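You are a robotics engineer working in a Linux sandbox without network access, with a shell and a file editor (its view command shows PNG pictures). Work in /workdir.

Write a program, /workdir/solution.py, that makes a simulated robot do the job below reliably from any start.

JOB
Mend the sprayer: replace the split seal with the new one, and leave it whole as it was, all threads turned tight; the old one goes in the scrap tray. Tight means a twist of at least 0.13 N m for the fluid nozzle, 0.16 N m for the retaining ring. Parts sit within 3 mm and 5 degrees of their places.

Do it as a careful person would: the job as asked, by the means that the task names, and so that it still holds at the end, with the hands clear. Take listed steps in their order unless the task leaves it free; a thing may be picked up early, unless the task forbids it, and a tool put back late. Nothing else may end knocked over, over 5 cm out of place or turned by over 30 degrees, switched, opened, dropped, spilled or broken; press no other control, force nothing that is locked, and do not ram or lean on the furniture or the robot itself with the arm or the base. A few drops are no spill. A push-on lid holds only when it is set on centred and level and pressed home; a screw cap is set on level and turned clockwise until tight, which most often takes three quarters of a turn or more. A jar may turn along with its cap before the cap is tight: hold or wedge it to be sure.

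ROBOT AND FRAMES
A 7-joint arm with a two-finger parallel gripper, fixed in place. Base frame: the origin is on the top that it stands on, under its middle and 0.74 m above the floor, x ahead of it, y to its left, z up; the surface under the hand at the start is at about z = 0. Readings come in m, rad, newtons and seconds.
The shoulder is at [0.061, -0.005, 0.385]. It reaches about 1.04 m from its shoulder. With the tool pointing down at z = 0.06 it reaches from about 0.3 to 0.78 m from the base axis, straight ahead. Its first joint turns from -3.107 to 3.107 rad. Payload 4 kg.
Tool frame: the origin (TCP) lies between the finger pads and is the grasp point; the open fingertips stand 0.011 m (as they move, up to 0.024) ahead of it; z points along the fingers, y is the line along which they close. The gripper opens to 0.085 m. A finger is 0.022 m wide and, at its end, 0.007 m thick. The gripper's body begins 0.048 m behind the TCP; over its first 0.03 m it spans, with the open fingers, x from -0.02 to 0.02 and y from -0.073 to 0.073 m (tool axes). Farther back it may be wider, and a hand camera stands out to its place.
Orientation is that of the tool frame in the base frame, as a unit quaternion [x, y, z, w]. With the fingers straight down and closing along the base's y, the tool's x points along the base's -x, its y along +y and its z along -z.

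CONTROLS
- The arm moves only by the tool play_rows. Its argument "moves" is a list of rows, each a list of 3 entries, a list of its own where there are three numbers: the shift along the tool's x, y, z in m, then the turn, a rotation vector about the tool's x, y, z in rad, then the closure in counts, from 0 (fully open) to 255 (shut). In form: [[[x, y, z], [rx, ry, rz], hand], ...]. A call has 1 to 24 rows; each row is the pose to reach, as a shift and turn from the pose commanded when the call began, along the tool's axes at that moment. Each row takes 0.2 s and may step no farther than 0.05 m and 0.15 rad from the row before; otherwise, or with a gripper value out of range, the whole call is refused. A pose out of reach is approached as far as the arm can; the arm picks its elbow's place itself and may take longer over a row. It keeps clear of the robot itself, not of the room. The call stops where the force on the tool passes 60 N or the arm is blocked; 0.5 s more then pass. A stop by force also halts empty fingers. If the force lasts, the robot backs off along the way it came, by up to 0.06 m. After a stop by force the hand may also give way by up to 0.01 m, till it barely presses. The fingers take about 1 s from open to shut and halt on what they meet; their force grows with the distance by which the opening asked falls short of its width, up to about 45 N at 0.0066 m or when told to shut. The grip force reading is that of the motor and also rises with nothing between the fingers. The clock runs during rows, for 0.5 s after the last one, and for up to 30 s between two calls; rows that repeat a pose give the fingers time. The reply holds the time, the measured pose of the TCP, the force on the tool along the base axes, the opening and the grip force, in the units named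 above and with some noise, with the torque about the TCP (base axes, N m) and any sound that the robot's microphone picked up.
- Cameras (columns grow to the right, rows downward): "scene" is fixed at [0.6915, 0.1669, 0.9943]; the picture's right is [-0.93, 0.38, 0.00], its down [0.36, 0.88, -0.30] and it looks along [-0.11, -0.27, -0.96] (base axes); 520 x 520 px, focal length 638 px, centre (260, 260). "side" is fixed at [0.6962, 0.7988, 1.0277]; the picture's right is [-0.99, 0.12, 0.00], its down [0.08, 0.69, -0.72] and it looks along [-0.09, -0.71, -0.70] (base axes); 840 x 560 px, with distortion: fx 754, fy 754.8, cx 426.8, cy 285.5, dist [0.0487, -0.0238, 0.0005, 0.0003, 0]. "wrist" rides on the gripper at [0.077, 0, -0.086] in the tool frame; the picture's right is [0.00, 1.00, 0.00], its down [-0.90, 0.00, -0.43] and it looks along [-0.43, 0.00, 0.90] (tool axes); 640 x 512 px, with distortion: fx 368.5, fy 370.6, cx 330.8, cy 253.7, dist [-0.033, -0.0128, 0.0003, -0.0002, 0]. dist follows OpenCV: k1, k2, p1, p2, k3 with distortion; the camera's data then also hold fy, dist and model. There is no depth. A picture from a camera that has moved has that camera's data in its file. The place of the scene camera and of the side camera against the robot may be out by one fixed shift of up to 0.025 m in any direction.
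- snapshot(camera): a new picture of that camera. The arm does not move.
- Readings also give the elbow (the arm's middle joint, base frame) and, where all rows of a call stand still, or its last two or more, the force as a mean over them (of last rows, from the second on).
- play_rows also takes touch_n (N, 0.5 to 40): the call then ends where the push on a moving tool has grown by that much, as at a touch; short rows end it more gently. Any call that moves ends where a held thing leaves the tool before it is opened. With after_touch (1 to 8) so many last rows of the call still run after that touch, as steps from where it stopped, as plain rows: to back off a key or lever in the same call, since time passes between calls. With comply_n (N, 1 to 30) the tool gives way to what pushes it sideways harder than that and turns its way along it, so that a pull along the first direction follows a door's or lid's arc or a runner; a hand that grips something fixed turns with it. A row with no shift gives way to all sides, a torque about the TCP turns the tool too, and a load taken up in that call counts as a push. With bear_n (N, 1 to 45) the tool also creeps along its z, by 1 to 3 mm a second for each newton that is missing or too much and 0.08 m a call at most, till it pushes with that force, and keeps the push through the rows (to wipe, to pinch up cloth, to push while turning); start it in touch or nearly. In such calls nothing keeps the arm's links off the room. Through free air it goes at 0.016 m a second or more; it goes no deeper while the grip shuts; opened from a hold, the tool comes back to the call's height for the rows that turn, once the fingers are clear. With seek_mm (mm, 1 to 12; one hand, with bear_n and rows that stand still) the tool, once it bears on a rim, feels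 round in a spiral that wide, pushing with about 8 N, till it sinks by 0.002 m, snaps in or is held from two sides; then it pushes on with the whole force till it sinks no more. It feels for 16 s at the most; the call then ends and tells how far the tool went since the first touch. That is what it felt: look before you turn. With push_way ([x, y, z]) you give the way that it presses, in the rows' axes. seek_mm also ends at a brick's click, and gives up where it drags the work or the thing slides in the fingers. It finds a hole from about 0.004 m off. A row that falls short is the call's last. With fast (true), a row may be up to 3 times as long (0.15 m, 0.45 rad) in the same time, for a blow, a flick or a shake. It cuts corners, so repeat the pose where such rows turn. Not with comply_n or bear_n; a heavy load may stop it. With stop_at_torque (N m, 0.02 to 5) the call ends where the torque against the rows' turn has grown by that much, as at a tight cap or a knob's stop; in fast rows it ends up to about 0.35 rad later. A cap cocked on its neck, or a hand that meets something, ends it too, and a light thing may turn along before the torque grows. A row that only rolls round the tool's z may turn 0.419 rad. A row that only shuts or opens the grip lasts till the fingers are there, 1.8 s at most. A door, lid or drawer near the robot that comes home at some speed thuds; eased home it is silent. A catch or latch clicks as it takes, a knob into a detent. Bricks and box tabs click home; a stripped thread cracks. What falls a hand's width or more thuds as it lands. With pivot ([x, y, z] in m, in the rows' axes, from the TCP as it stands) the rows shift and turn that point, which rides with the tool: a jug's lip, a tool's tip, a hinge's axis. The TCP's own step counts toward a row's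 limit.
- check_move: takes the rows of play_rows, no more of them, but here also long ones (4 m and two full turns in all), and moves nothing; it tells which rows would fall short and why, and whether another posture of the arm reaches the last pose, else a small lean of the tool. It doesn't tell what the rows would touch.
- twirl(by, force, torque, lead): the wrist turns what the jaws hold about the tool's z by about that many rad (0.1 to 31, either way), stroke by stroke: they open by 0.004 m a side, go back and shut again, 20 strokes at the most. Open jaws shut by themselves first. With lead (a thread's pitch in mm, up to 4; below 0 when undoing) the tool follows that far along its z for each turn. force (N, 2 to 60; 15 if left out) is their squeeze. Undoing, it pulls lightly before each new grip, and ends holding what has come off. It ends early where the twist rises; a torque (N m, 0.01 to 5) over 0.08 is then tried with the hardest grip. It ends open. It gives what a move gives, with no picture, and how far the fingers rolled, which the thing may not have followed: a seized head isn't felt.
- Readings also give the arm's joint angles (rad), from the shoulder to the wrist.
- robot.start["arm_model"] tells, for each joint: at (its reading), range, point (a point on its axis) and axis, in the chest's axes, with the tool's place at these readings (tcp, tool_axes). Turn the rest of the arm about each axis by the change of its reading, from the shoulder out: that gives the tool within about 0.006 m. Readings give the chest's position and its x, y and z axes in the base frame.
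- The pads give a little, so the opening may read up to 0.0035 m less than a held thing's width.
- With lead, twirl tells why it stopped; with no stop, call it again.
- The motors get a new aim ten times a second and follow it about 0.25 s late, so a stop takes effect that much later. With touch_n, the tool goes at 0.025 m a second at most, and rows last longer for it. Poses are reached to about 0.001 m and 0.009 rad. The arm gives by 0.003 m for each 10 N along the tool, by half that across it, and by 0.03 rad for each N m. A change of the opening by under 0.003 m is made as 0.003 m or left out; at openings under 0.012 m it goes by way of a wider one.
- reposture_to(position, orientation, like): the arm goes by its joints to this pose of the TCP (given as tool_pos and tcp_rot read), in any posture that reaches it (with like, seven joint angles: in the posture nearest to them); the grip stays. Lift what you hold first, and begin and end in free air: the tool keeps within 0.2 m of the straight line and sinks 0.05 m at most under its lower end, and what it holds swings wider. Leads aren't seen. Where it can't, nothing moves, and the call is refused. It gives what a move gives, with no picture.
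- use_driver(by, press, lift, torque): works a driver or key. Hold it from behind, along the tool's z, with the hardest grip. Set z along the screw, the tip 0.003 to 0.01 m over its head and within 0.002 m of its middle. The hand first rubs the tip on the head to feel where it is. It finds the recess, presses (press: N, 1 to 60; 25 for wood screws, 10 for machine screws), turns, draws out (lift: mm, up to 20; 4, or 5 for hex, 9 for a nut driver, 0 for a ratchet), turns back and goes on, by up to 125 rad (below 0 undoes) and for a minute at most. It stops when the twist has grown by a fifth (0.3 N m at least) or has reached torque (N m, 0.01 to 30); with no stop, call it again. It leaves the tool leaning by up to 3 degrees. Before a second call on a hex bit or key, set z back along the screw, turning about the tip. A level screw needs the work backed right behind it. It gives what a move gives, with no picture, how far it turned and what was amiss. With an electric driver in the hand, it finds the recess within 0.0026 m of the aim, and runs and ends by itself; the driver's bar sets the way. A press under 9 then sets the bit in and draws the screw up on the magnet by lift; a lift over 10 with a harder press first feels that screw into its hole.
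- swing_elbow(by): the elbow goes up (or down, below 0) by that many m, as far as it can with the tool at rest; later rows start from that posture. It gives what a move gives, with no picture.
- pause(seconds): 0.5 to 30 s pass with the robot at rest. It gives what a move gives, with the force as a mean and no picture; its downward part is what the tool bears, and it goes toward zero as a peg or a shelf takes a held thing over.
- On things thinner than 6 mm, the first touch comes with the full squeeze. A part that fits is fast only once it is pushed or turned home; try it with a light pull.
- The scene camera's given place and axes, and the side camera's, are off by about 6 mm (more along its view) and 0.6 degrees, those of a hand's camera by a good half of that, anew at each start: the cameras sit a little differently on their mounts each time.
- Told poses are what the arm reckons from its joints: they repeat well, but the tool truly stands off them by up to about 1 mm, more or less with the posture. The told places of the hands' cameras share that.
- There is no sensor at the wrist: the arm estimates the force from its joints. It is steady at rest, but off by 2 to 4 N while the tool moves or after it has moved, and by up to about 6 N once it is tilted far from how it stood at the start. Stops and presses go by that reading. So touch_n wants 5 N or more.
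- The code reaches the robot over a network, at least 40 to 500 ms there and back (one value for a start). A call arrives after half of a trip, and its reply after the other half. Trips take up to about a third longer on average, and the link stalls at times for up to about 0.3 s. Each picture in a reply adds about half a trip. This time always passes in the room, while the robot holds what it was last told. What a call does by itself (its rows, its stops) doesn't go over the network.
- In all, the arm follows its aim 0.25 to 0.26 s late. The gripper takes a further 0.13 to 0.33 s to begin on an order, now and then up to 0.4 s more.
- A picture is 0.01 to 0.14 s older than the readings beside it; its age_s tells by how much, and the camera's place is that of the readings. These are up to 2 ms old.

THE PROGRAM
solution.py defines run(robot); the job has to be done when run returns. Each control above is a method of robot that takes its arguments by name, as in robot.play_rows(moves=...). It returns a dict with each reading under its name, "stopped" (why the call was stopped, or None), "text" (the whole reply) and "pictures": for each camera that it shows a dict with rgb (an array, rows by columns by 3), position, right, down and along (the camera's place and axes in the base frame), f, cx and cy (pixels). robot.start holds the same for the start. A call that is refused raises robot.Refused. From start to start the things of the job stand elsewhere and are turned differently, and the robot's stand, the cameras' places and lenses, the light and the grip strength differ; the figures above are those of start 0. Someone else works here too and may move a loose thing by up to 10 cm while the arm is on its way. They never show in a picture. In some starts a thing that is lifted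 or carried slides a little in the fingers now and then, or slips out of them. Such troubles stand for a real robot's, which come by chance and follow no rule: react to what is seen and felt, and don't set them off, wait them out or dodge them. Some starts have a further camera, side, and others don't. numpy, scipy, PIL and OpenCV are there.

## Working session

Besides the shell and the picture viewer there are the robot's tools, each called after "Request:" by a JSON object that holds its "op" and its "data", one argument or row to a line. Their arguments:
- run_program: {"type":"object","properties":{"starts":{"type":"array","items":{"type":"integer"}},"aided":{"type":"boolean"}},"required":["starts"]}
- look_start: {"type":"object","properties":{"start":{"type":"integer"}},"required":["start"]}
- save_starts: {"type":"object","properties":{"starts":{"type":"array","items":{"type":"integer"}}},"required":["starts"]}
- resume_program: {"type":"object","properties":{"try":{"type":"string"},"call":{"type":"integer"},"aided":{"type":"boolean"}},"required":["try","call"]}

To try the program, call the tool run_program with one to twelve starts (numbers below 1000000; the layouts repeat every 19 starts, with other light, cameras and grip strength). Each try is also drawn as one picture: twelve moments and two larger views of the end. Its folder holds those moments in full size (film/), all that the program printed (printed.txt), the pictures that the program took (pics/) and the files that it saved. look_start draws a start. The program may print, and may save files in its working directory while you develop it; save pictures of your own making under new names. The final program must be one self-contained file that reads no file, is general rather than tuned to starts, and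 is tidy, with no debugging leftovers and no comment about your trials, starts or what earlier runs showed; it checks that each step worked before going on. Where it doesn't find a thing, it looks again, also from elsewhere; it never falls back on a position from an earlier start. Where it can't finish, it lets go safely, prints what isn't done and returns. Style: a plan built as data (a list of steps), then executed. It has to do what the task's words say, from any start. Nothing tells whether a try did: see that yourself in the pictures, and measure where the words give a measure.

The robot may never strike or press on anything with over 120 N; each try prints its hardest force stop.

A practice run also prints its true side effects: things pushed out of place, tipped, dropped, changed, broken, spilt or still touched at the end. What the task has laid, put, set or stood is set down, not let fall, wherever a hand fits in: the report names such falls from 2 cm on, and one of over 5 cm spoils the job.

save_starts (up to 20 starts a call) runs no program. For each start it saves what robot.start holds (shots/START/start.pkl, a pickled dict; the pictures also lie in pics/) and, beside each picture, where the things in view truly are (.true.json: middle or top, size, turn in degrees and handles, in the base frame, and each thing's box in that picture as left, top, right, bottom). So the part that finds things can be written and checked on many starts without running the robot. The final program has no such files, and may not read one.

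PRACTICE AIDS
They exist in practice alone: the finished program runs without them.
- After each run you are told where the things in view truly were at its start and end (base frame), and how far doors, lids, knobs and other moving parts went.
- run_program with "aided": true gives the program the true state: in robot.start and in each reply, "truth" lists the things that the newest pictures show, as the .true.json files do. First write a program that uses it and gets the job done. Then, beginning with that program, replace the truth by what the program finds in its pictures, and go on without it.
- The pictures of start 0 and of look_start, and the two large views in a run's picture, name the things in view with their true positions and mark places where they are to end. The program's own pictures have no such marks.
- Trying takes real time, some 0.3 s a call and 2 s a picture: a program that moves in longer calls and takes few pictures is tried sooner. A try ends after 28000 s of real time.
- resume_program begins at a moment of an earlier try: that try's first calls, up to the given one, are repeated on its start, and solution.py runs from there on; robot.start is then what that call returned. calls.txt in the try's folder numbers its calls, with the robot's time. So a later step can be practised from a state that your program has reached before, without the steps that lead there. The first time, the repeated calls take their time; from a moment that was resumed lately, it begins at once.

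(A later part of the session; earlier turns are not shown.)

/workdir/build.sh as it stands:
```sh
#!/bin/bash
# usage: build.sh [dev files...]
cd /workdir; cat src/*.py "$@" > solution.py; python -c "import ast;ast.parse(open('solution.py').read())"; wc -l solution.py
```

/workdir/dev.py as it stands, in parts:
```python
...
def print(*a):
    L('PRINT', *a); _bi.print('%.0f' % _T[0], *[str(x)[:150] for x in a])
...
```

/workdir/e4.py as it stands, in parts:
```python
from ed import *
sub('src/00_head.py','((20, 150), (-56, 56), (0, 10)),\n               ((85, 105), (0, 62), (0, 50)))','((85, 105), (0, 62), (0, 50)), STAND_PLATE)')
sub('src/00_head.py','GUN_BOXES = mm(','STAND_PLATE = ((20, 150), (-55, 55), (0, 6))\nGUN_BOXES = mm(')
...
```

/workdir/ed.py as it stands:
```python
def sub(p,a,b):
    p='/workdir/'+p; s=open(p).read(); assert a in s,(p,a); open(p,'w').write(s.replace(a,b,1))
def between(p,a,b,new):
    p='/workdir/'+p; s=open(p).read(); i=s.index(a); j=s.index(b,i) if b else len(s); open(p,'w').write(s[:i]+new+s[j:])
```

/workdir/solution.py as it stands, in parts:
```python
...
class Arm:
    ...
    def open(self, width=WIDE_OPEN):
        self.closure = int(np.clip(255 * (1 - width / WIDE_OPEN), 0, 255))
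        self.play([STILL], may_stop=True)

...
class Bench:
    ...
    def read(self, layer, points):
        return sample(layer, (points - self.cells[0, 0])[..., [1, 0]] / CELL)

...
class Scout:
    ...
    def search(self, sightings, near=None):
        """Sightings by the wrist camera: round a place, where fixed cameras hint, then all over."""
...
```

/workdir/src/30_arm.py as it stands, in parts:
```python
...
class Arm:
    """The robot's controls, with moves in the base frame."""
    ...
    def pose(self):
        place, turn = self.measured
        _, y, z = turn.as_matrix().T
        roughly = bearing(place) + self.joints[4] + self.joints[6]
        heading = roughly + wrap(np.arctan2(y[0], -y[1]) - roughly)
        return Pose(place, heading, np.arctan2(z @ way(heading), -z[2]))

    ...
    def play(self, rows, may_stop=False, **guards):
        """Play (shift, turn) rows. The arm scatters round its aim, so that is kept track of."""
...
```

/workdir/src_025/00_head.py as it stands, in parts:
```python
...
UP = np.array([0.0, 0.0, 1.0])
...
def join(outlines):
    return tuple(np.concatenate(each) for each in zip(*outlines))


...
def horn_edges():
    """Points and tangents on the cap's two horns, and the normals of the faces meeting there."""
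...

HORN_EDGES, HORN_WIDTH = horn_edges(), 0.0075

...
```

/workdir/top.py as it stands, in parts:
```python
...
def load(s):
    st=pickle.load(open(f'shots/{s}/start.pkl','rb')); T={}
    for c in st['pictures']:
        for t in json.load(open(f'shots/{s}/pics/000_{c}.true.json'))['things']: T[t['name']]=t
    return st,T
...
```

```bash
cd /workdir && sed -n '/mount  fluid/,/height_on_gun/p' runs/027_start154/log.txt | cut -c1-170 | sed -n '18,26p'
cat > exe.py <<'EOF'

def run(robot):
    a = Arm(robot); a.closure = 255
    def yaw():
        T = a.reading.get('truth', []); return [t['yaw'] for t in T if t['name'] == 'fluid nozzle'][0]
    def sweep(name, step, n):
        out = []
        for _ in range(n):
            a.play([(np.zeros(3), step * UP)]); out.append('%d/%d/%.2f' % (np.degrees(a.pose.heading), yaw(), a.reading['torque'][2]))
        _bi.print(name, ' '.join(out))
    sweep('cw', 0.035, 75); sweep('ccw', -0.035, 90); sweep('cw', 0.035, 60)
EOF
./build.sh dev.py exe.py
```

```text
 522.2 #270   . play_ 13 {'stop_at_torque': 0.4} [0.5832, 0.2638, 0.1415] F [3.3, -1.4, -0.6] Tz -0.03 w 0.0189 j [0.89, -1.95] 
 523.6 #271   . play_ 1  [0.5827, 0.2645, 0.1414] F [1.3, 1.6, -0.8] Tz -0.15 w 0.0275 j [0.888, -1.951] 
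 527.3 #272   . play_ 10  [0.5833, 0.2646, 0.1419] F [1.0, 3.1, -2.1] Tz -0.04 w 0.0275 j [-0.897, 0.709] 
 528.4 #273   . play_ 2  [0.5829, 0.2646, 0.1413] F [2.0, 1.7, -1.4] Tz -0.01 w 0.0275 j [-0.892, 0.698] 
 529.9 #274   . play_ 1  [0.5836, 0.2644, 0.1414] F [3.9, 3.7, 0.2] Tz -0.01 w 0.0189 j [-0.892, 0.696] 
 532.7 #275   . play_ 7  [0.5824, 0.2655, 0.1415] F [0.0, 1.2, 0.7] Tz 0.1 w 0.0189 j [0.963, -0.658] 
 533.7 #276   . play_ 1  [0.5826, 0.2653, 0.1415] F [1.5, 2.5, 0.8] Tz 0.19 w 0.0189 j [0.965, -0.684] 
 534.6 #277   . play_ 1  [0.5828, 0.2653, 0.1415] F [2.6, 2.5, 0.7] Tz 0.2 w 0.0189 j [0.97, -0.717] 
 535.5 #278   . play_ 1  [0.5828, 0.2652, 0.1415] F [2.0, 3.2, 1.4] Tz 0.05 w 0.0189 j [0.974, -0.742] 
1598 solution.py
```

Request:
{"op": "resume_program", "data": {
  "try": "027_start154",
  "call": 274,
  "aided": true
}}

```text
start 154: the program crashed; ended at 531 s after 1 calls; force stops 0; side effects: gun nozzle is still touched; picture: runs/028_start154/film.png
truly, at the start (base frame, m): new seal middle [0.674, 0.383, 0.004], turned -94.0 degrees; air cap middle [0.583, 0.265, 0.13], turned -135.0 degrees; retaining ring middle [0.583, 0.265, 0.107], turned -135.0 degrees; gun scrap top [0.392, -0.058, 0.004], turned -149.0 degrees; scrap tray middle [0.392, -0.058, 0.013], turned -149.0 degrees; gun leaflet middle [0.813, 0.117, 0.133], turned -139.0 degrees
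truly, at the end (base frame, m): new seal middle [0.584, 0.265, 0.102], turned -109.0 degrees; air baffle middle [0.583, 0.265, 0.111], turned -136.0 degrees; air cap middle [0.399, 0.281, 0.016], turned -123.0 degrees; fluid nozzle middle [0.583, 0.265, 0.126], turned -137.0 degrees; retaining ring middle [0.48, 0.361, 0.017], turned 162.0 degrees; split seal middle [0.39, -0.061, 0.008], turned -173.0 degrees; gun scrap top [0.392, -0.058, 0.004], turned -149.0 degrees; gun leaflet middle [0.813, 0.117, 0.133], turned -139.0 degrees; scrap tray middle [0.392, -0.058, 0.013], turned -149.0 degrees
Traceback (most recent call last):
  File "solution.py", line 1598, in run
    sweep('cw', 0.035, 75); sweep('ccw', -0.035, 90); sweep('cw', 0.035, 60)
    ~~~~~^^^^^^^^^^^^^^^^^
  File "solution.py", line 1596, in sweep
    a.play([(np.zeros(3), step * UP)]); out.append('%d/%d/%.2f' % (np.degrees(a.pose.heading), yaw(), a.reading['torque'][2]))
                                                                                               ~~~^^
  File "solution.py", line 1592, in yaw
    T = a.reading.get('truth', []); return [t['yaw'] for t in T if t['name'] == 'fluid nozzle'][0]
                                           ~~~~~~~~~~~~~~~~~~~~~~~~~~~~~~~~~~~~~~~~~~~~~~~~~~~~^^^
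IndexError: list index out of range
```

```bash
cd /workdir && cat > exe.py <<'EOF'

def run(robot):
    a = Arm(robot); a.closure = 255
    def yaw():
        T = a.reading.get('truth', []); y = [t['yaw'] for t in T if t['name'] == 'fluid nozzle']
        return y[0] if y else ([t['yaw'] for t in robot.snapshot(camera='wrist')['truth'] if t['name'] == 'fluid nozzle'] + [999])[0]
    def sweep(name, step, n):
        out = []
        for _ in range(n):
            a.play([(np.zeros(3), step * UP)]); out.append('%d/%d/%.2f' % (np.degrees(a.pose.heading), yaw(), a.reading['torque'][2]))
        _bi.print(name, ' '.join(out))
    sweep('cw', 0.035, 75); sweep('ccw', -0.035, 90); sweep('cw', 0.035, 60)
EOF
./build.sh dev.py exe.py
```

```text
1599 solution.py
```

Request:
{"op": "resume_program", "data": {
  "try": "027_start154",
  "call": 274,
  "aided": true
}}

```text
start 154: the program ran to its end; ended at 743 s after 225 calls; force stops 0; side effects: gun nozzle is still touched; picture: runs/029_start154/film.png
truly, at the start (base frame, m): new seal middle [0.674, 0.383, 0.004], turned -94.0 degrees; air cap middle [0.583, 0.265, 0.13], turned -135.0 degrees; retaining ring middle [0.583, 0.265, 0.107], turned -135.0 degrees; gun scrap top [0.392, -0.058, 0.004], turned -149.0 degrees; scrap tray middle [0.392, -0.058, 0.013], turned -149.0 degrees; gun leaflet middle [0.813, 0.117, 0.133], turned -139.0 degrees
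truly, at the end (base frame, m): new seal middle [0.584, 0.265, 0.102], turned -109.0 degrees; air baffle middle [0.583, 0.265, 0.111], turned -137.0 degrees; air cap middle [0.399, 0.281, 0.016], turned -123.0 degrees; fluid nozzle middle [0.583, 0.265, 0.126], turned 172.0 degrees; retaining ring middle [0.48, 0.361, 0.017], turned 162.0 degrees; split seal middle [0.39, -0.061, 0.008], turned -173.0 degrees; gun scrap top [0.392, -0.058, 0.004], turned -149.0 degrees; gun leaflet middle [0.813, 0.117, 0.133], turned -139.0 degrees; scrap tray middle [0.392, -0.058, 0.013], turned -149.0 degrees
/0.07 28/156/0.17 26/154/0.13 24/152/0.33 22/150/0.08 20/149/-0.03 17/147/0.12 15/146/-0.03 14/145/0.17 11/144/-0.02 9/142/0.11 8/141/0.30 6/140/0.20 4/139/0.26 2/138/0.26 0/136/0.09 -1/135/0.32 -3/135/0.19 -5/134/0.46 -7/133/0.32 -9/133/0.22 -11/132/0.47 -13/132/0.32 -15/132/0.17 -17/132/0.26 -19/131/0.19 -21/131/0.33 -23/131/0.15 -25/131/0.28 -27/131/0.30 -30/131/0.14 -31/131/0.22 -33/131/0.24 -35/131/0.22 -37/131/0.21 -39/130/0.24 -41/130/0.19 -43/130/0.20 -45/130/0.11 -47/130/0.49 -49/129/0.30 -51/129/0.12
ccw -50/129/-0.08 -48/130/0.10 -46/130/0.00 -44/130/-0.02 -42/130/-0.16 -40/130/-0.19 -38/131/-0.03 -36/131/-0.20 -34/131/0.04 -32/131/-0.25 -30/132/-0.30 -28/132/-0.20 -26/134/-0.09 -24/136/-0.10 -22/138/0.03 -20/140/-0.14 -18/142/0.06 -16/144/-0.13 -14/146/-0.07 -12/148/-0.06 -9/150/0.17 -8/152/0.12 -6/154/-0.02 -4/156/0.17 -2/158/0.11 0/160/-0.12 1/162/0.08 3/164/-0.15 5/166/0.04 7/168/0.00 9/171/0.07 12/173/0.10 13/175/-0.21 15/177/0.09 18/179/0.05 19/-179/0.06 22/-177/0.12 24/-175/0.17 25/-173/-0.09 28/-171/-0.11 30/-169/-0.08 31/-167/0.01 34/-165/0.21 35/-163/0.01 37/-161/0.09 39/-159/0.00 41/-157/0.20 44/-154/-0.04 46/-152/-0.17 48/-150/0.05 50/-148/0.11 52/-146/0.09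 54/-144/0.21 55/-142/0.01 58/-140/0.02 60/-138/-0.04 62/-136/0.04 64/-134/-0.05 66/-132/0.15 68/-130/0.14 70/-127/-0.06 72/-126/-0.02 74/-124/-0.07 76/-121/0.10 78/-120/0.01 80/-117/-0.05 82/-116/-0.14 84/-113/0.24 86/-111/0.16 88/-109/0.09 90/-107/0.11 92/-105/0.13 94/-103/0.08 96/-101/0.13 98/-99/-0.13 100/-97/0.00 102/-95/0.02 104/-93/-0.01 106/-91/0.04 108/-89/-0.05 110/-87/0.04 112/-85/0.08 114/-83/-0.08 116/-81/-0.05 118/-79/0.06 120/-77/0.04 122/-75/0.13 124/-73/-0.06 126/-71/0.00 128/-69/-0.03
cw 126/-70/0.11 124/-73/0.00 122/-74/0.11 120/-76/0.16 118/-78/-0.13 116/-80/-0.11 114/-82/0.21 112/-84/-0.12 110/-86/-0.02 108/-88/0.04 106/-90/0.15 104/-92/0.18 102/-94/-0.02 100/-96/0.20 98/-98/0.05 96/-100/0.12 94/-102/0.15 92/-104/0.15 90/-106/0.24 88/-108/0.12 86/-110/-0.04 84/-112/-0.04 82/-114/0.11 80/-116/0.38 78/-118/-0.05 76/-120/-0.19 74/-122/0.10 72/-124/0.08 70/-126/0.04 68/-128/0.28 66/-130/0.19 64/-132/-0.01 62/-134/0.13 60/-136/-0.04 58/-138/0.08 56/-140/-0.06 54/-142/-0.01 52/-144/-0.04 50/-146/0.18 48/-148/0.02 46/-150/0.09 44/-152/0.20 42/-154/0.12 40/-156/0.19 38/-158/0.12 36/-160/0.10 33/-162/0.25 32/-164/0.10 30/-166/-0.08 28/-168/0.11 26/-170/0.10 24/-172/0.10 22/-174/0.17 20/-176/0.07 18/-178/0.19 16/-180/-0.02 14/178/0.04 12/176/0.04 10/174/-0.15 8/172/0.12
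```

```bash
cd /workdir && ./build.sh && python - <<'EOF'
import ast,re,collections
src=open('solution.py').read(); t=ast.parse(src)
names=collections.Counter(re.findall(r'[A-Za-z_]\w*',src))
defs=set()
for n in ast.walk(t):
    if isinstance(n,(ast.FunctionDef,ast.ClassDef)): defs.add(n.name)
    if isinstance(n,ast.Name) and isinstance(n.ctx,ast.Store): defs.add(n.id)
    if isinstance(n,ast.Attribute) and isinstance(n.ctx,ast.Store): defs.add(n.attr)
    if isinstance(n,ast.alias): defs.add(n.asname or n.name)
    if isinstance(n,ast.arg): defs.add(n.arg)
print([d for d in defs if names[d]<2])
print(max(len(l) for l in src.split('\n')))
print([l for l in src.split('\n') if re.search(r'truth|start \d|trial|debug|TODO|open\(.[a-z]|print',l)])
EOF
grep -n "lower(\|roll(" solution.py | head -30; sed -n 1,12p solution.py
```

```text
1503 solution.py
['run', 'HORN_WIDTH']
100
['    def open(self, width=WIDE_OPEN):', '    def is_open(self, *route):', '        return z if self.bench and self.bench.is_open(*route) else max(z, HIGH)', '        self.arm.open(part.width + GAPE)', '        self.arm.open(self.arm.opening + GAPE)', '        self.arm.open(part.width + 0.008)', '            self.arm.open(part.width + WIDE_GAPE)', '        self.arm.open(part.width + 0.008)', '        print(f"Setback ({what}): {setback}")', '            print("Not done:", "; ".join(step[0] for step in PLAN[number:]))', '    print("The sprayer is mended.")']
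787:    def lower(self, goal, step=0.002):
792:    def roll(self, angle, pitch=0.0, **guards):
1216:        if self.arm.lower(pose, 0.005) > 0.002:
1239:        self.arm.roll(self.arm.pose.heading - pose.heading)
1242:        return self.arm.roll(angle, part.pitch, **guards)
1300:        if self.arm.lower(pose.raised(-0.006), 0.003) > 0.035:
1331:            self.arm.lower((self.arm.pose if attempt else pose).at(pose.place[2] - 0.004))
1346:            self.arm.roll(0.03)
1354:        self.arm.roll(STROKE / 2, part.pitch)
1426:            self.arm.lower(start, 0.005)
1444:            self.arm.lower(self.arm.pose.at(self.bench.level), 0.005)
"""Mend the spray gun: strip its head, scrap the split seal and rebuild it on the new one.

Things are found by fitting their outlines to the edges in the wrist camera's pictures.
Lengths are in m and angles in rad, but for the tables that are given with mm().
"""

import itertools
from dataclasses import dataclass, replace
from functools import cached_property
from operator import itemgetter
from typing import NamedTuple
```

```bash
cd /workdir && python - <<'EOF'
from ed import sub
sub('src/00_head.py', 'HORN_EDGES, HORN_WIDTH = horn_edges(), 0.0075', 'HORN_EDGES = horn_edges()')
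EOF
./build.sh && cp solution.py final_a.py && python -c "
import runpy; g=runpy.run_path('solution.py'); print(len(g['PLAN']))"
```

```text
1503 solution.py
14
```

Request:
{"op": "run_program", "data": {
  "starts": [200,201,202,203,204,205,206,207,208,209,210,211]
}}

```text
start 200: the program ran to its end; ended at 767 s after 437 calls; force stops 0; side effects: none; picture: runs/030_start200/film.png
truly, at the start (base frame, m): new seal middle [0.001, 0.358, 0.004], turned 124.0 degrees; air cap middle [0.4, 0.225, 0.13], turned 0.0 degrees; retaining ring middle [0.4, 0.225, 0.107], turned 0.0 degrees; gun scrap top [0.748, 0.209, 0.004], turned 15.0 degrees
truly, at the end (base frame, m): new seal middle [0.4, 0.224, 0.102], turned 57.0 degrees; air cap middle [0.4, 0.225, 0.13], turned 0.0 degrees; fluid nozzle middle [0.4, 0.225, 0.126], turned -155.0 degrees; retaining ring middle [0.4, 0.225, 0.107], turned -128.0 degrees; split seal middle [0.751, 0.211, 0.008], turned -17.0 degrees; gun scrap top [0.749, 0.21, 0.004], turned 15.0 degrees
The sprayer is mended.

start 201: the program ran to its end; ended at 699 s after 405 calls; force stops 0; side effects: none; picture: runs/030_start201/film.png
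truly, at the start (base frame, m): new seal middle [0.051, -0.441, 0.004], turned -59.0 degrees; air cap middle [0.35, -0.325, 0.13], turned 0.0 degrees; fluid nozzle middle [0.35, -0.325, 0.126], turned 0.0 degrees; retaining ring middle [0.35, -0.325, 0.107], turned 0.0 degrees; gun scrap top [0.664, -0.18, 0.004], turned 4.0 degrees; gun leaflet middle [0.467, 0.028, 0.133], turned 8.0 degrees; scrap tray middle [0.664, -0.18, 0.013], turned 4.0 degrees
truly, at the end (base frame, m): new seal middle [0.35, -0.326, 0.102], turned -17.0 degrees; air cap middle [0.35, -0.326, 0.13], turned -1.0 degrees; fluid nozzle middle [0.35, -0.325, 0.126], turned -92.0 degrees; retaining ring middle [0.35, -0.325, 0.107], turned -80.0 degrees; split seal middle [0.666, -0.178, 0.008], turned -14.0 degrees; gun scrap top [0.664, -0.18, 0.004], turned 4.0 degrees; gun leaflet middle [0.467, 0.028, 0.133], turned 8.0 degrees
Setback (put on the air baffle): the air baffle has slid in the fingers
The sprayer is mended.

start 202: the program ran to its end; ended at 1952 s after 803 calls; force stops 0; side effects: gun seal on the floor; picture: runs/030_start202/film.png
truly, at the start (base frame, m): new seal middle [0.406, 0.038, 0.004], turned -101.0 degrees; air cap middle [0.275, 0.4, 0.13], turned 90.0 degrees; fluid nozzle middle [0.275, 0.4, 0.126], turned 90.0 degrees; retaining ring middle [0.275, 0.4, 0.107], turned 90.0 degrees; gun scrap top [0.301, 0.738, 0.004], turned 95.0 degrees
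truly, at the end (base frame, m): air baffle middle [0.259, 0.28, 0.005], turned 69.0 degrees; air cap middle [0.42, 0.4, 0.016], turned 76.0 degrees; fluid nozzle middle [0.421, 0.501, 0.011], turned 8.0 degrees; retaining ring middle [0.359, 0.3, 0.017], turned -19.0 degrees; split seal middle [0.298, 0.746, 0.008], turned 100.0 degrees; gun scrap top [0.301, 0.739, 0.004], turned 95.0 degrees
Setback (put on the new seal): stopped in row 13: the held thing left the tool; the commanded pose is now the measured one
Setback (put on the new seal): the new seal is nowhere to be seen
Setback (put on the new seal): the new seal is nowhere to be seen
Setback (put on the new seal): the new seal is nowhere to be seen
Setback (put on the new seal): the new seal is nowhere to be seen
Setback (put on the new seal): the new seal is nowhere to be seen
Not done: put on the new seal; put on the air baffle; screw the fluid nozzle on tight; put on the air cap; line up the cap and screw the retaining ring on tight; take the hand away

start 203: the program ran to its end; ended at 993 s after 493 calls; force stops 0; side effects: none; picture: runs/030_start203/film.png
truly, at the start (base frame, m): new seal middle [0.701, -0.251, 0.004], turned 70.0 degrees; air cap middle [0.513, 0.089, 0.13], turned 135.0 degrees; retaining ring middle [0.513, 0.089, 0.107], turned 135.0 degrees; gun scrap top [0.14, 0.233, 0.004], turned 121.0 degrees
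truly, at the end (base frame, m): new seal middle [0.512, 0.089, 0.102], turned 116.0 degrees; air cap middle [0.513, 0.089, 0.13], turned 135.0 degrees; fluid nozzle middle [0.513, 0.089, 0.126], turned 7.0 degrees; retaining ring middle [0.513, 0.089, 0.107], turned 58.0 degrees; split seal middle [0.134, 0.23, 0.008], turned -163.0 degrees; gun scrap top [0.14, 0.233, 0.004], turned 121.0 degrees; gun leaflet middle [0.364, -0.243, 0.133], turned 122.0 degrees
Setback (screw the fluid nozzle on tight): the fluid nozzle has slid in the fingers
The sprayer is mended.

start 204: the program ran to its end; ended at 972 s after 496 calls; force stops 0; side effects: none; picture: runs/030_start204/film.png
truly, at the start (base frame, m): new seal middle [0.358, 0.341, 0.004], turned 131.0 degrees; air cap middle [0.4, 0.225, 0.13], turned 0.0 degrees; fluid nozzle middle [0.4, 0.225, 0.126], turned 0.0 degrees; retaining ring middle [0.4, 0.225, 0.107], turned 0.0 degrees; gun scrap top [0.792, 0.298, 0.004], turned 28.0 degrees; gun leaflet middle [0.411, 0.567, 0.133], turned 2.0 degrees
truly, at the end (base frame, m): new seal middle [0.4, 0.225, 0.102], turned 102.0 degrees; air cap middle [0.401, 0.225, 0.13], turned 0.0 degrees; fluid nozzle middle [0.4, 0.225, 0.126], turned -101.0 degrees; retaining ring middle [0.4, 0.225, 0.107], turned -77.0 degrees; split seal middle [0.802, 0.301, 0.008], turned -11.0 degrees; gun scrap top [0.792, 0.299, 0.004], turned 28.0 degrees; gun leaflet middle [0.411, 0.567, 0.133], turned 2.0 degrees
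The sprayer is mended.

start 205: the program ran to its end; ended at 735 s after 410 calls; force stops 0; side effects: none; picture: runs/030_start205/film.png
truly, at the start (base frame, m): new seal middle [0.782, -0.408, 0.004], turned -110.0 degrees; air cap middle [0.619, -0.159, 0.13], turned 135.0 degrees; fluid nozzle middle [0.619, -0.159, 0.126], turned 135.0 degrees; retaining ring middle [0.619, -0.159, 0.107], turned 135.0 degrees; gun scrap top [0.408, 0.003, 0.004], turned 142.0 degrees; scrap tray middle [0.408, 0.003, 0.013], turned 142.0 degrees; gun leaflet middle [0.312, -0.318, 0.133], turned 148.0 degrees
truly, at the end (base frame, m): new seal middle [0.619, -0.159, 0.102], turned -96.0 degrees; air cap middle [0.619, -0.159, 0.13], turned 135.0 degrees; fluid nozzle middle [0.619, -0.159, 0.126], turned 41.0 degrees; retaining ring middle [0.619, -0.159, 0.107], turned 57.0 degrees; split seal middle [0.405, 0.004, 0.008], turned 152.0 degrees; gun scrap top [0.408, 0.003, 0.004], turned 142.0 degrees; gun leaflet middle [0.312, -0.318, 0.133], turned 148.0 degrees; scrap tray middle [0.408, 0.003, 0.013], turned 142.0 degrees
The sprayer is mended.

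start 206: the program ran to its end; ended at 682 s after 408 calls; force stops 0; side effects: none; picture: runs/030_start206/film.png
truly, at the start (base frame, m): new seal middle [0.3, -0.029, 0.004], turned 101.0 degrees; air cap middle [0.325, 0.35, 0.13], turned 90.0 degrees; retaining ring middle [0.325, 0.35, 0.107], turned 90.0 degrees; gun scrap top [0.322, 0.631, 0.004], turned 116.0 degrees
truly, at the end (base frame, m): new seal middle [0.325, 0.35, 0.102], turned 159.0 degrees; air cap middle [0.325, 0.35, 0.13], turned 90.0 degrees; fluid nozzle middle [0.325, 0.35, 0.126], turned -8.0 degrees; retaining ring middle [0.325, 0.35, 0.107], turned 12.0 degrees; split seal middle [0.322, 0.63, 0.008], turned 105.0 degrees; gun scrap top [0.322, 0.631, 0.004], turned 116.0 degrees; gun leaflet middle [0.0, 0.47, 0.133], turned 102.0 degrees; scrap tray middle [0.322, 0.631, 0.013], turned 116.0 degrees
The sprayer is mended.

start 207: the program ran to its end; ended at 723 s after 441 calls; force stops 0; side effects: none; picture: runs/030_start207/film.png
truly, at the start (base frame, m): new seal middle [0.607, -0.283, 0.004], turned -48.0 degrees; air cap middle [0.5, -0.225, 0.13], turned -180.0 degrees; retaining ring middle [0.5, -0.225, 0.107], turned 180.0 degrees; gun scrap top [0.212, -0.398, 0.004], turned -163.0 degrees; scrap tray middle [0.212, -0.398, 0.013], turned -163.0 degrees; gun leaflet middle [0.558, -0.606, 0.133], turned 172.0 degrees
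truly, at the end (base frame, m): new seal middle [0.5, -0.225, 0.102], turned -48.0 degrees; air cap middle [0.5, -0.225, 0.13], turned 180.0 degrees; fluid nozzle middle [0.5, -0.225, 0.126], turned 80.0 degrees; retaining ring middle [0.5, -0.225, 0.107], turned 102.0 degrees; split seal middle [0.211, -0.401, 0.008], turned 138.0 degrees; gun scrap top [0.212, -0.398, 0.004], turned -163.0 degrees
The sprayer is mended.

start 208: the program ran to its end; ended at 765 s after 391 calls; force stops 0; side effects: none; picture: runs/030_start208/film.png
truly, at the start (base frame, m): new seal middle [0.706, 0.008, 0.004], turned 3.0 degrees; air cap middle [0.548, 0.053, 0.13], turned 135.0 degrees; retaining ring middle [0.548, 0.053, 0.107], turned 135.0 degrees; gun scrap top [0.185, 0.292, 0.004], turned 140.0 degrees
truly, at the end (base frame, m): new seal middle [0.548, 0.053, 0.102], turned 8.0 degrees; air cap middle [0.548, 0.054, 0.13], turned 140.0 degrees; fluid nozzle middle [0.548, 0.053, 0.126], turned 37.0 degrees; retaining ring middle [0.548, 0.053, 0.107], turned 60.0 degrees; split seal middle [0.179, 0.29, 0.008], turned -163.0 degrees; gun scrap top [0.185, 0.292, 0.004], turned 140.0 degrees; gun leaflet middle [0.388, -0.206, 0.133], turned 153.0 degrees
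The sprayer is mended.

start 209: the program ran to its end; ended at 830 s after 500 calls; force stops 0; side effects: none; picture: runs/030_start209/film.png
truly, at the start (base frame, m): new seal middle [0.656, -0.217, 0.004], turned -150.0 degrees; air cap middle [0.619, -0.088, 0.13], turned 135.0 degrees; retaining ring middle [0.619, -0.088, 0.107], turned 135.0 degrees; gun scrap top [0.391, 0.065, 0.004], turned 144.0 degrees; gun leaflet middle [0.428, -0.281, 0.133], turned 123.0 degrees; scrap tray middle [0.391, 0.065, 0.013], turned 144.0 degrees
truly, at the end (base frame, m): new seal middle [0.619, -0.089, 0.102], turned -137.0 degrees; air cap middle [0.619, -0.089, 0.13], turned 135.0 degrees; fluid nozzle middle [0.619, -0.088, 0.126], turned 34.0 degrees; retaining ring middle [0.619, -0.088, 0.107], turned 55.0 degrees; split seal middle [0.389, 0.063, 0.008], turned 155.0 degrees; gun scrap top [0.391, 0.065, 0.004], turned 144.0 degrees; gun leaflet middle [0.428, -0.281, 0.133], turned 123.0 degrees; scrap tray middle [0.391, 0.065, 0.013], turned 144.0 degrees
The sprayer is mended.

start 210: the program ran to its end; ended at 717 s after 395 calls; force stops 0; side effects: none; picture: runs/030_start210/film.png
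truly, at the start (base frame, m): new seal middle [0.296, 0.276, 0.004], turned -133.0 degrees; air cap middle [0.442, -0.124, 0.13], turned -45.0 degrees; fluid nozzle middle [0.442, -0.124, 0.126], turned -45.0 degrees; retaining ring middle [0.442, -0.124, 0.107], turned -45.0 degrees; gun scrap top [0.715, -0.27, 0.004], turned -70.0 degrees; gun leaflet middle [0.743, 0.057, 0.133], turned -58.0 degrees
truly, at the end (base frame, m): new seal middle [0.442, -0.124, 0.102], turned 159.0 degrees; air cap middle [0.442, -0.124, 0.13], turned -45.0 degrees; fluid nozzle middle [0.442, -0.124, 0.126], turned -141.0 degrees; retaining ring middle [0.442, -0.124, 0.107], turned -123.0 degrees; split seal middle [0.723, -0.272, 0.008], turned -49.0 degrees; gun scrap top [0.716, -0.27, 0.004], turned -70.0 degrees; gun leaflet middle [0.743, 0.057, 0.133], turned -58.0 degrees
The sprayer is mended.

start 211: the program ran to its end; ended at 731 s after 431 calls; force stops 0; side effects: none; picture: runs/030_start211/film.png
truly, at the start (base frame, m): new seal middle [0.674, 0.383, 0.004], turned -94.0 degrees; air cap middle [0.583, 0.265, 0.13], turned -135.0 degrees; retaining ring middle [0.583, 0.265, 0.107], turned -135.0 degrees; gun scrap top [0.392, -0.058, 0.004], turned -149.0 degrees; scrap tray middle [0.392, -0.058, 0.013], turned -149.0 degrees; gun leaflet middle [0.813, 0.117, 0.133], turned -139.0 degrees
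truly, at the end (base frame, m): new seal middle [0.583, 0.265, 0.102], turned -101.0 degrees; air cap middle [0.583, 0.265, 0.13], turned -136.0 degrees; fluid nozzle middle [0.583, 0.265, 0.126], turned 127.0 degrees; retaining ring middle [0.583, 0.265, 0.107], turned 148.0 degrees; split seal middle [0.391, -0.062, 0.008], turned -173.0 degrees; gun scrap top [0.392, -0.058, 0.004], turned -149.0 degrees; gun leaflet middle [0.813, 0.117, 0.133], turned -139.0 degrees
The sprayer is mended.
```

```bash
cd /workdir; ls runs/030_start208 runs/030_start208/pics | tail -40; tail -75 runs/030_start208/calls.txt | tr '\n' ';'; cat runs/030_start208/pics/$(ls runs/030_start208/pics | grep json | tail -1)
```

```text
260_wrist.json
260_wrist.png
266_wrist.json
266_wrist.png
270_wrist.json
270_wrist.png
275_wrist.json
275_wrist.png
326_wrist.json
326_wrist.png
329_wrist.json
329_wrist.png
335_wrist.json
335_wrist.png
339_wrist.json
339_wrist.png
343_wrist.json
343_wrist.png
355_wrist.json
355_wrist.png
358_wrist.json
358_wrist.png
361_wrist.json
361_wrist.png
364_wrist.json
364_wrist.png
369_wrist.json
369_wrist.png
374_wrist.json
374_wrist.png
378_wrist.json
378_wrist.png
429_wrist.json
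429_wrist.png
433_wrist.json
433_wrist.png
436_wrist.json
436_wrist.png
439_wrist.json
439_wrist.png
317 621.0 s snapshot;318 622.9 s play_rows;319 624.3 s play_rows;320 628.1 s play_rows;321 630.1 s play_rows;322 630.4 s snapshot;323 633.5 s play_rows;324 634.7 s play_rows;325 637.0 s play_rows;326 637.3 s snapshot;327 639.9 s play_rows;328 641.8 s play_rows;329 643.0 s play_rows;330 643.3 s snapshot;331 644.7 s play_rows;332 650.1 s play_rows;333 652.4 s play_rows;334 653.6 s play_rows;335 656.4 s play_rows;336 657.8 s play_rows;337 662.6 s play_rows;338 663.8 s play_rows;339 665.9 s play_rows;340 670.5 s play_rows;341 671.9 s play_rows;342 676.6 s play_rows;343 677.8 s play_rows;344 679.9 s play_rows;345 684.5 s play_rows;346 686.3 s play_rows;347 691.0 s play_rows;348 692.2 s play_rows;349 694.5 s play_rows;350 699.1 s play_rows;351 700.5 s play_rows;352 704.3 s play_rows;353 705.5 s play_rows;354 707.8 s play_rows;355 711.0 s play_rows;356 712.0 s play_rows;357 713.1 s play_rows;358 714.1 s play_rows;359 715.1 s play_rows;360 716.3 s play_rows;361 717.3 s play_rows;362 719.2 s play_rows;363 720.2 s play_rows;364 723.1 s play_rows;365 724.3 s play_rows;366 726.5 s play_rows;367 729.2 s play_rows;368 730.2 s play_rows;369 731.2 s play_rows;370 732.2 s play_rows;371 733.2 s play_rows;372 734.3 s play_rows;373 735.3 s play_rows;374 736.9 s play_rows;375 738.3 s play_rows;376 739.7 s play_rows;377 741.1 s play_rows;378 742.4 s play_rows;379 742.7 s snapshot;380 748.3 s play_rows;381 749.9 s play_rows;382 750.2 s snapshot;383 751.4 s play_rows;384 752.6 s play_rows;385 753.0 s snapshot;386 758.6 s play_rows;387 760.2 s play_rows;388 760.5 s snapshot;389 761.8 s play_rows;390 763.0 s play_rows;391 765.3 s play_rows;{"position": [0.5561, -0.0243, 0.26], "right": [-0.9937, -0.1122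, -0.0013], "down": [-0.102, 0.898, 0.428], "along": [-0.0469, 0.4255, -0.9037], "f": 368.5, "cx": 330.8, "cy": 253.7, "fy": 370.6, "dist": [-0.033, -0.0128, 0.0003, -0.0002, 0], "model": "radial", "age_s": 0.087}
```

View /workdir/runs/030_start202/film.png

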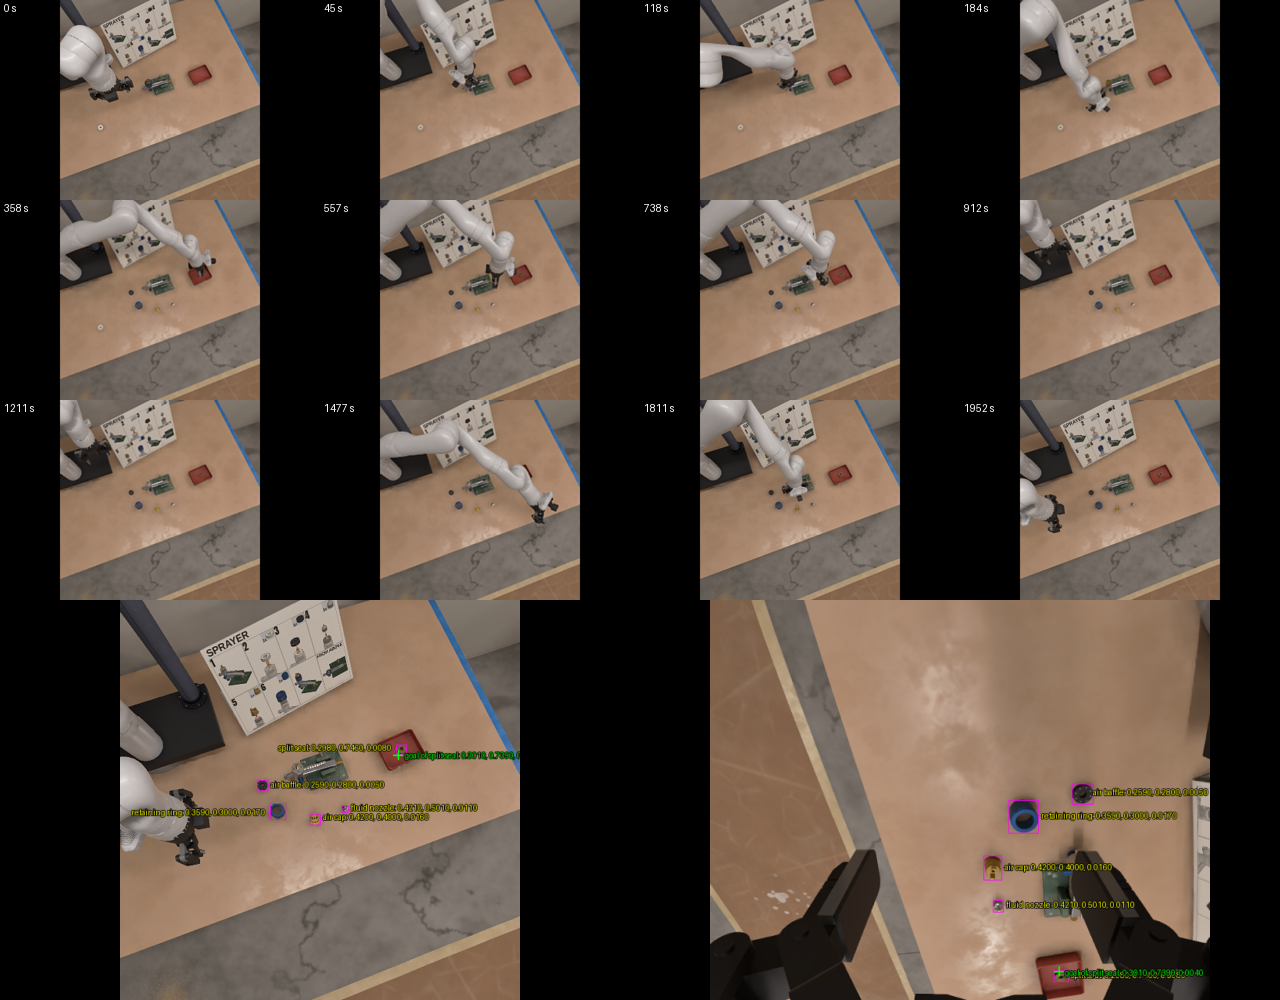

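```bash
cd /workdir && cat slips.py; python - <<'EOF'
import glob,re
for f in sorted(glob.glob('runs/*/log.txt')):
    L=open(f).read().split('\n')
    for i,l in enumerate(L):
        if 'left the tool' in l and '  . ' in l:
            prev=[x for x in L[max(0,i-8):i] if '  . ' in x][-1:]
            mv=[x for x in L[i:i+25] if 'MOVED' in x or 'SLID' in x][:1]
            g=lambda x: re.search(r'\[[-\d., e]+\]',x)[0]
            print(f[5:-8], l.split()[0], re.search(r'row \d+',l)[0], 'of', l.split()[4], g(prev[0]) if prev else '', '->', g(l), (mv[0][12:130] if mv else ''))
EOF
```

```text
import glob,re,numpy as np
for f in sorted(glob.glob('runs/0*/log.txt')):
    L=open(f).read().split('\n'); gun=None; tg=None
    for i,l in enumerate(L):
        m=re.search(r'GUN \[(.*?)\] (\S+)',l)
        if m: gun=np.array(m[1].split(),float); yaw=np.radians(float(m[2]))
        m=re.search(r'^\s*([\d.]+) #\d+ grip  (.*?) P',l)
        if m: tg=float(m[1]); name=m[2]; ig=i
        if '  . play' in l and 'held thing left' in l and gun is not None and tg:
            p=np.array(re.search(r'\[(.*?)\]',l)[1].split(','),float)-gun; c,s=np.cos(yaw),np.sin(yaw)
            q=np.array([c*p[0]+s*p[1],-s*p[0]+c*p[1],p[2]])*1000
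            land=''
            for k in L[i:i+80]:
                m=re.search(r'lumps +%s .*\(\[(.*?)\], \S+, (\d+)\)'%name,k)
                if m:
                    p=np.array(m[1].split(','),float)-gun; land='%s tilt %s'%(np.round(np.array([c*p[0]+s*p[1],-s*p[0]+c*p[1],p[2]])*1000),m[2]); break
            print(f[5:-8].ljust(13),name.ljust(15),'t+%.1f'%(float(l.split()[0])-tg),'call',sum('  . play' in x for x in L[ig:i+1]),q.round(),re.search(r'row (\d+)',l)[1],'of',l.split()[4],'->',land)
015_start13 494.2 row 8 of 8 [0.6226, 0.1798, 0.0258] -> [0.6216, 0.1796, 0.1958] 
015_start13 648.7 row 4 of 6 [0.6195, 0.1804, 0.1953] -> [0.6202, 0.1795, 0.1167] SLID fluid nozzle [-35.7 -71.4  86.7] 0 [0.569 0.236 0.011]
015_start14 564.4 row 4 of 4 [0.7942, 0.2966, 0.1305] -> [0.7936, 0.2971, 0.1947] SLID split seal [  7.7 143.9 157.8] 77 [0.922 0.194 0.035]
016_start1 579.4 row 3 of 3 [0.4401, -0.3193, 0.1952] -> [0.4399, -0.3202, 0.1623] MOVED fluid nozzle [ 0.447 -0.325  0.179] [ 0.301 -0.233  0.01 ] 88
016_start12 588.6 row 6 of 8 [0.2787, 0.2605, 0.0283] -> [0.2793, 0.2601, 0.1508] 
016_start18 196.4 row 6 of 6 [0.68, 0.0999, 0.195] -> [0.6803, 0.1, 0.0728] LID air cap [ 50.4 -20.7  47. ] 120 [0.727 0.128 0.014]
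016_start4 744.6 row 9 of 9 [0.6612, 0.1378, 0.195] -> [0.4797, -0.0798, 0.1949] MOVED air baffle [0.662 0.137 0.173] [ 0.511 -0.093  0.005] 0
016_start5 242.5 row 6 of 6 [0.6398, -0.2198, 0.1942] -> [0.6394, -0.22, 0.0702] MOVED fluid nozzle [ 0.5   -0.225  0.126] [ 0.636 -0.219  0.011] 0
017_start42 394.3 row 5 of 5 [0.5837, 0.0182, 0.1953] -> [0.66, 0.1403, 0.1948] MOVED air baffle [0.583 0.018 0.111] [0.674 0.156 0.005] 0
017_start49 247.8 row 6 of 8 [0.2138, -0.3513, 0.0328] -> [0.214, -0.3509, 0.1638] 
018_start45 970.1 row 5 of 6 [0.3793, 0.4404, 0.1951] -> [0.235, 0.4972, 0.1951] SLID new seal [ 91.4 136.1 158.1] 109 [0.395 0.537 0.017]
018_start53 949.9 row 8 of 17 [0.66, -0.3384, 0.195] -> [0.6804, -0.0591, 0.1949] SLID new seal [-18.   32.2 168.6] 0 [ 0.651 -0.091  0.004]
018_start55 398.2 row 6 of 6 [0.5002, -0.0803, 0.1952] -> [0.5001, -0.0802, 0.075] MOVED fluid nozzle [ 0.5   -0.225  0.126] [ 0.57  -0.095  0.01 ] 90
020_start106 344.4 row 5 of 5 [0.6645, -0.1776, 0.1956] -> [0.6645, -0.1783, 0.1097] MOVED split seal [ 0.35  -0.325  0.102] [ 0.664 -0.182  0.008] 0
020_start107 603.9 row 5 of 5 [0.2801, 0.2605, 0.1952] -> [0.2753, 0.4011, 0.1954] SLID air cap [-66.  159.6 169.9] 112 [0.384 0.266 0.014]
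020_start107 738.7 row 4 of 8 [0.5669, 0.3851, 0.0284] -> [0.5673, 0.3854, 0.1204] 
020_start109 756.5 row 4 of 6 [0.2601, 0.2799, 0.195] -> [0.3551, 0.2492, 0.1938] SLID air cap [ 31.4   0.2 165.7] 0 [0.378 0.271 0.016]
020_start110 282.9 row 20 of 23 [0.6192, -0.1585, 0.1944] -> [0.6222, -0.2546, 0.1947] 
021_start118 363.2 row 7 of 7 [0.5818, 0.0181, 0.195] -> [0.5805, 0.2207, 0.1943] SLID air baffle [  5.1 -12.7 167.3] 1 [0.582 0.234 0.005]
021_start120 438.9 row 8 of 8 [0.7394, 0.0072, 0.1947] -> [0.4763, 0.0188, 0.1947] SLID air baffle [ -56.1 -233.3  142.1] 143 [0.412 0.249 0.029]
023_start112 237.4 row 9 of 19 [0.4984, -0.2236, 0.195] -> [0.505, -0.1518, 0.195] MOVED fluid nozzle [ 0.5   -0.225  0.126] [ 0.519 -0.141  0.01 ] 90
023_start117 378.9 row 14 of 14 [0.3691, -0.0218, 0.1962] -> [0.6088, 0.173, 0.1942] SLID fluid nozzle [100.2 -37.4 165.4] 96 [0.677 0.262 0.01 ]
023_start118 339.7 row 6 of 8 [0.7174, 0.05, 0.0258] -> [0.717, 0.0505, 0.168] 
023_start133 268.7 row 8 of 8 [0.886, -0.0201, 0.038] -> [0.8861, -0.0202, 0.1939] 
023_start134 311.6 row 23 of 23 [0.442, -0.1238, 0.1949] -> [0.3843, -0.255, 0.1952] SLID fluid nozzle [-71.   25.6 169. ] 4 [ 0.311 -0.239  0.012]
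023_start134 533.8 row 7 of 13 [0.2953, 0.2762, 0.1952] -> [0.438, 0.0727, 0.1945] SLID new seal [ -0.9 -71.2 169.7] 0 [0.424 0.143 0.004]
023_start134 595.9 row 8 of 8 [0.423, 0.144, 0.1954] -> [0.4422, -0.1233, 0.1956] SLID new seal [ 42.6 -93.7 157.2] 75 [ 0.511 -0.048  0.017]
023_start135 182.0 row 5 of 6 [0.5829, 0.2651, 0.1946] -> [0.413, 0.2807, 0.1951] LID air cap [ 41.9  52.1 167. ] 0 [0.48  0.267 0.016]
025_start140 418.2 row 5 of 8 [0.2253, 0.8526, 0.0266] -> [0.2244, 0.8524, 0.1375] 
025_start146 170.9 row 6 of 6 [0.6407, 0.0998, 0.1947] -> [0.6396, 0.1005, 0.073] LID air cap [-0.5 11.3 44.8] 0 [0.641 0.088 0.016]
025_start146 374.7 row 5 of 8 [0.7008, -0.2496, 0.0259] -> [0.7001, -0.2494, 0.1257] 
027_start153 406.1 row 7 of 8 [0.419, -0.299, 0.0254] -> [0.4185, -0.2982, 0.1743] 
027_start153 463.2 row 5 of 5 [0.3984, -0.2721, 0.196] -> [0.2645, -0.2867, 0.1949] SLID fluid nozzle [ 82.2   6.4 164.3] 90 [ 0.301 -0.347  0.01 ]
027_start162 209.1 row 3 of 3 [0.4005, 0.2255, 0.1549] -> [0.4003, 0.2254, 0.1944] 
```

```bash
cd /workdir && python - <<'EOF'
import cv2,numpy as np,json
ims=[]
for n in (355,358,361,364,369,374,378,429,433,436,439):
    im=cv2.imread('runs/030_start208/pics/%d_wrist.png'%n); j=json.load(open('runs/030_start208/pics/%d_wrist.json'%n))
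    R=np.array([j['right'],j['down'],j['along']]); p=R@(np.array([0.548,0.053,0.14])-j['position']); u,v=p[:2]/p[2]*j['f']+[j['cx'],j['cy']]
    u,v=int(np.clip(u,75,565)),int(np.clip(v,75,437))
    c=cv2.resize(im[v-75:v+75,u-75:u+75],None,fx=2.2,fy=2.2,interpolation=cv2.INTER_CUBIC); cv2.putText(c,str(n),(5,20),0,0.6,(0,255,0),1); ims.append(c)
ims.append(ims[0]*0)
cv2.imwrite('v/h208.png',np.vstack([np.hstack(ims[k:k+4]) for k in (0,4,8)]))
EOF
```

```text
(no output)
```

View /workdir/v/h208.png

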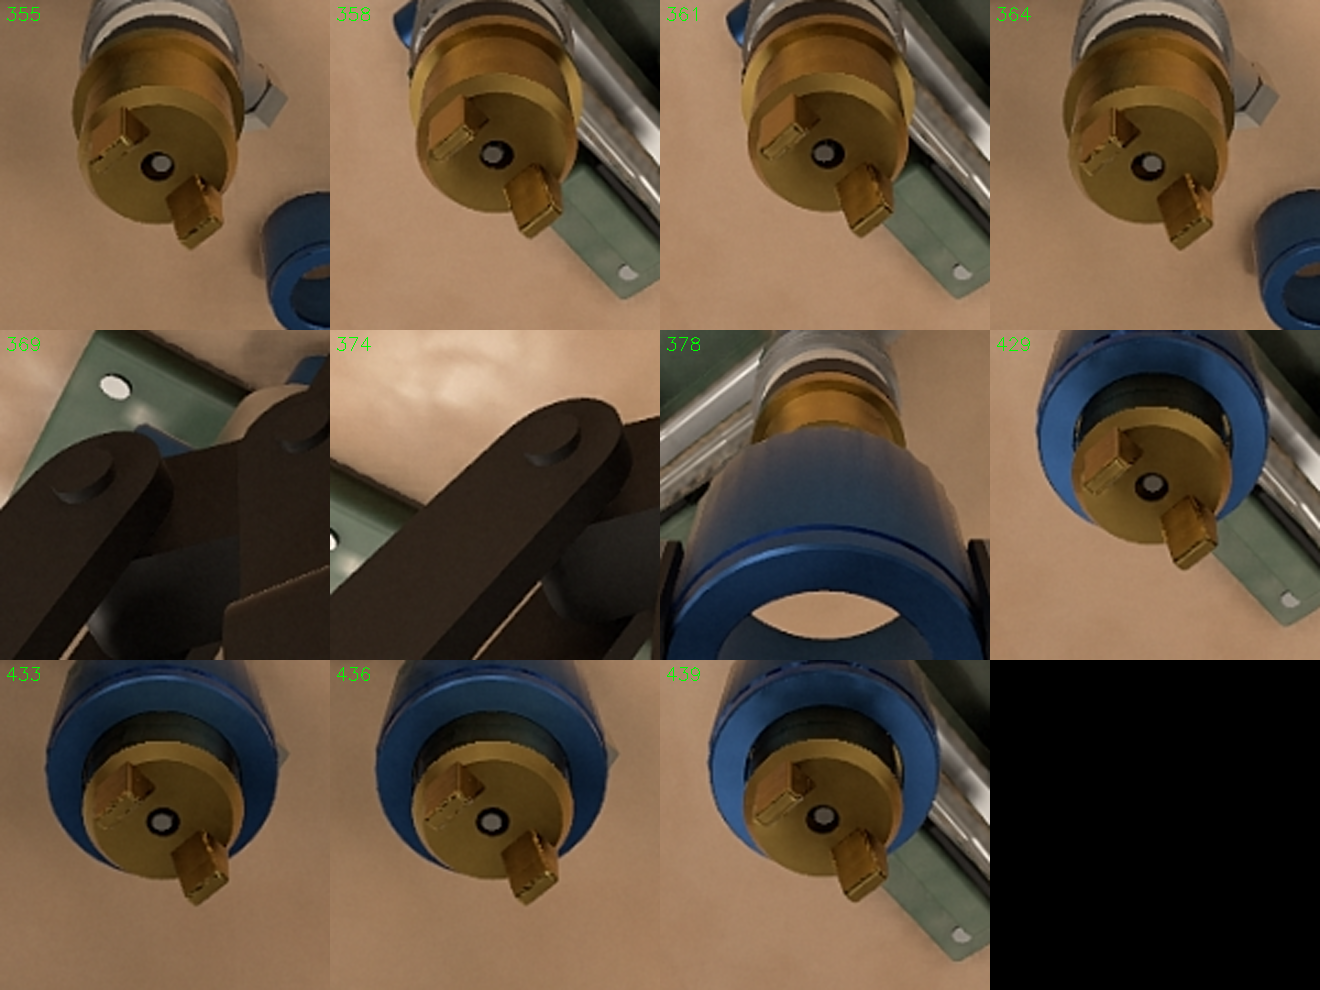

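```bash
cd /workdir && ./build.sh dev.py; cat horn.py | head -40; grep -h "cap_error" runs/02[0-7]*/log.txt | wc -l
```

```text
1587 solution.py
from geo import *
M=pickle.load(open('M2.pkl','rb'))
G=np.array([6.5,11.5,10.5,13,3.6,3.4,22.2,31])/1000
EDG=[(i,i^b) for i in range(8) for b in (1,2,4) if not i&b]
def corners(G,s):
    return np.array([[s*(G[2+(i&1)] if i&4 else G[i&1]),s*(1 if i&2 else -1)*(G[5] if i&4 else G[4]),G[7] if i&4 else G[6]] for i in range(8)])
def visedges(G,eye):
    out=[]
    for s in (1,-1):
        C=corners(G,s); mid=C.mean(0)
        for i,j in EDG:
            ok=False
            for b in (1,2,4):
                if b==i^j: continue
                f=C[[k for k in range(8) if k&b==i&b]]; n=np.cross(f[3]-f[0],f[2]-f[1]); n*=np.sign(n@(f.mean(0)-mid))
                ok|=n@(eye-f[0])>0
            if ok: out.append((s,i,j))
    return out
def horns(G,E):
    C={s:corners(G,s) for s in (1,-1)}
    return cat([line(C[s][i],C[s][j],{1:3,2:6,4:8}[i^j]) for s,i,j in E])
items=[];info=[]
for d in RUNS:
    T=shots(d,'cal')[0][3]['air cap']; g=np.array(T['centre'])*[1,1,0]+[*M[d][6:8],0.1146]; y=np.radians(T['yaw'])+M[d][8]
    V=[mk2(s,M[d][:6]) for s in shots(d,'cal')]; R=Rot.from_euler('z',y)
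    E=[visedges(G,R.inv().apply(v.place-g)) for v in V]
    def tr(G,x,V=V,E=E,g=g,y=y):
        R=Rot.from_euler('z',y+x[0]).as_matrix(); out=[]
        for v,e in zip(V,E): p,t=horns(G,e); out.append(v.trace((p@R.T+g,t@R.T)))
        return out
    items.append([tr,V,np.zeros(1),np.array([0.03])])
G,X=joint(items,G,[.001]*8,(3,3,2,2,1.5,1.5))
print(np.degrees(X).ravel())
ims=[]
for k in (0,3,6):
  for v,(px,n) in zip(items[k][1],items[k][0](G,X[k])):
    c=(px.min(0)+px.max(0))/2; z=5; m=np.array([[z,0,210-c[0]*z],[0,z,210-c[1]*z]])
    im=cv2.warpAffine(v.rgb[...,::-1].copy(),m,(420,420),flags=cv2.INTER_CUBIC)
    for p in px@m[:,:2].T+m[:,2]: cv2.circle(im,tuple(np.round(p).astype(int)),1,(0,255,0),-1)
    ims.append(im)
99
```

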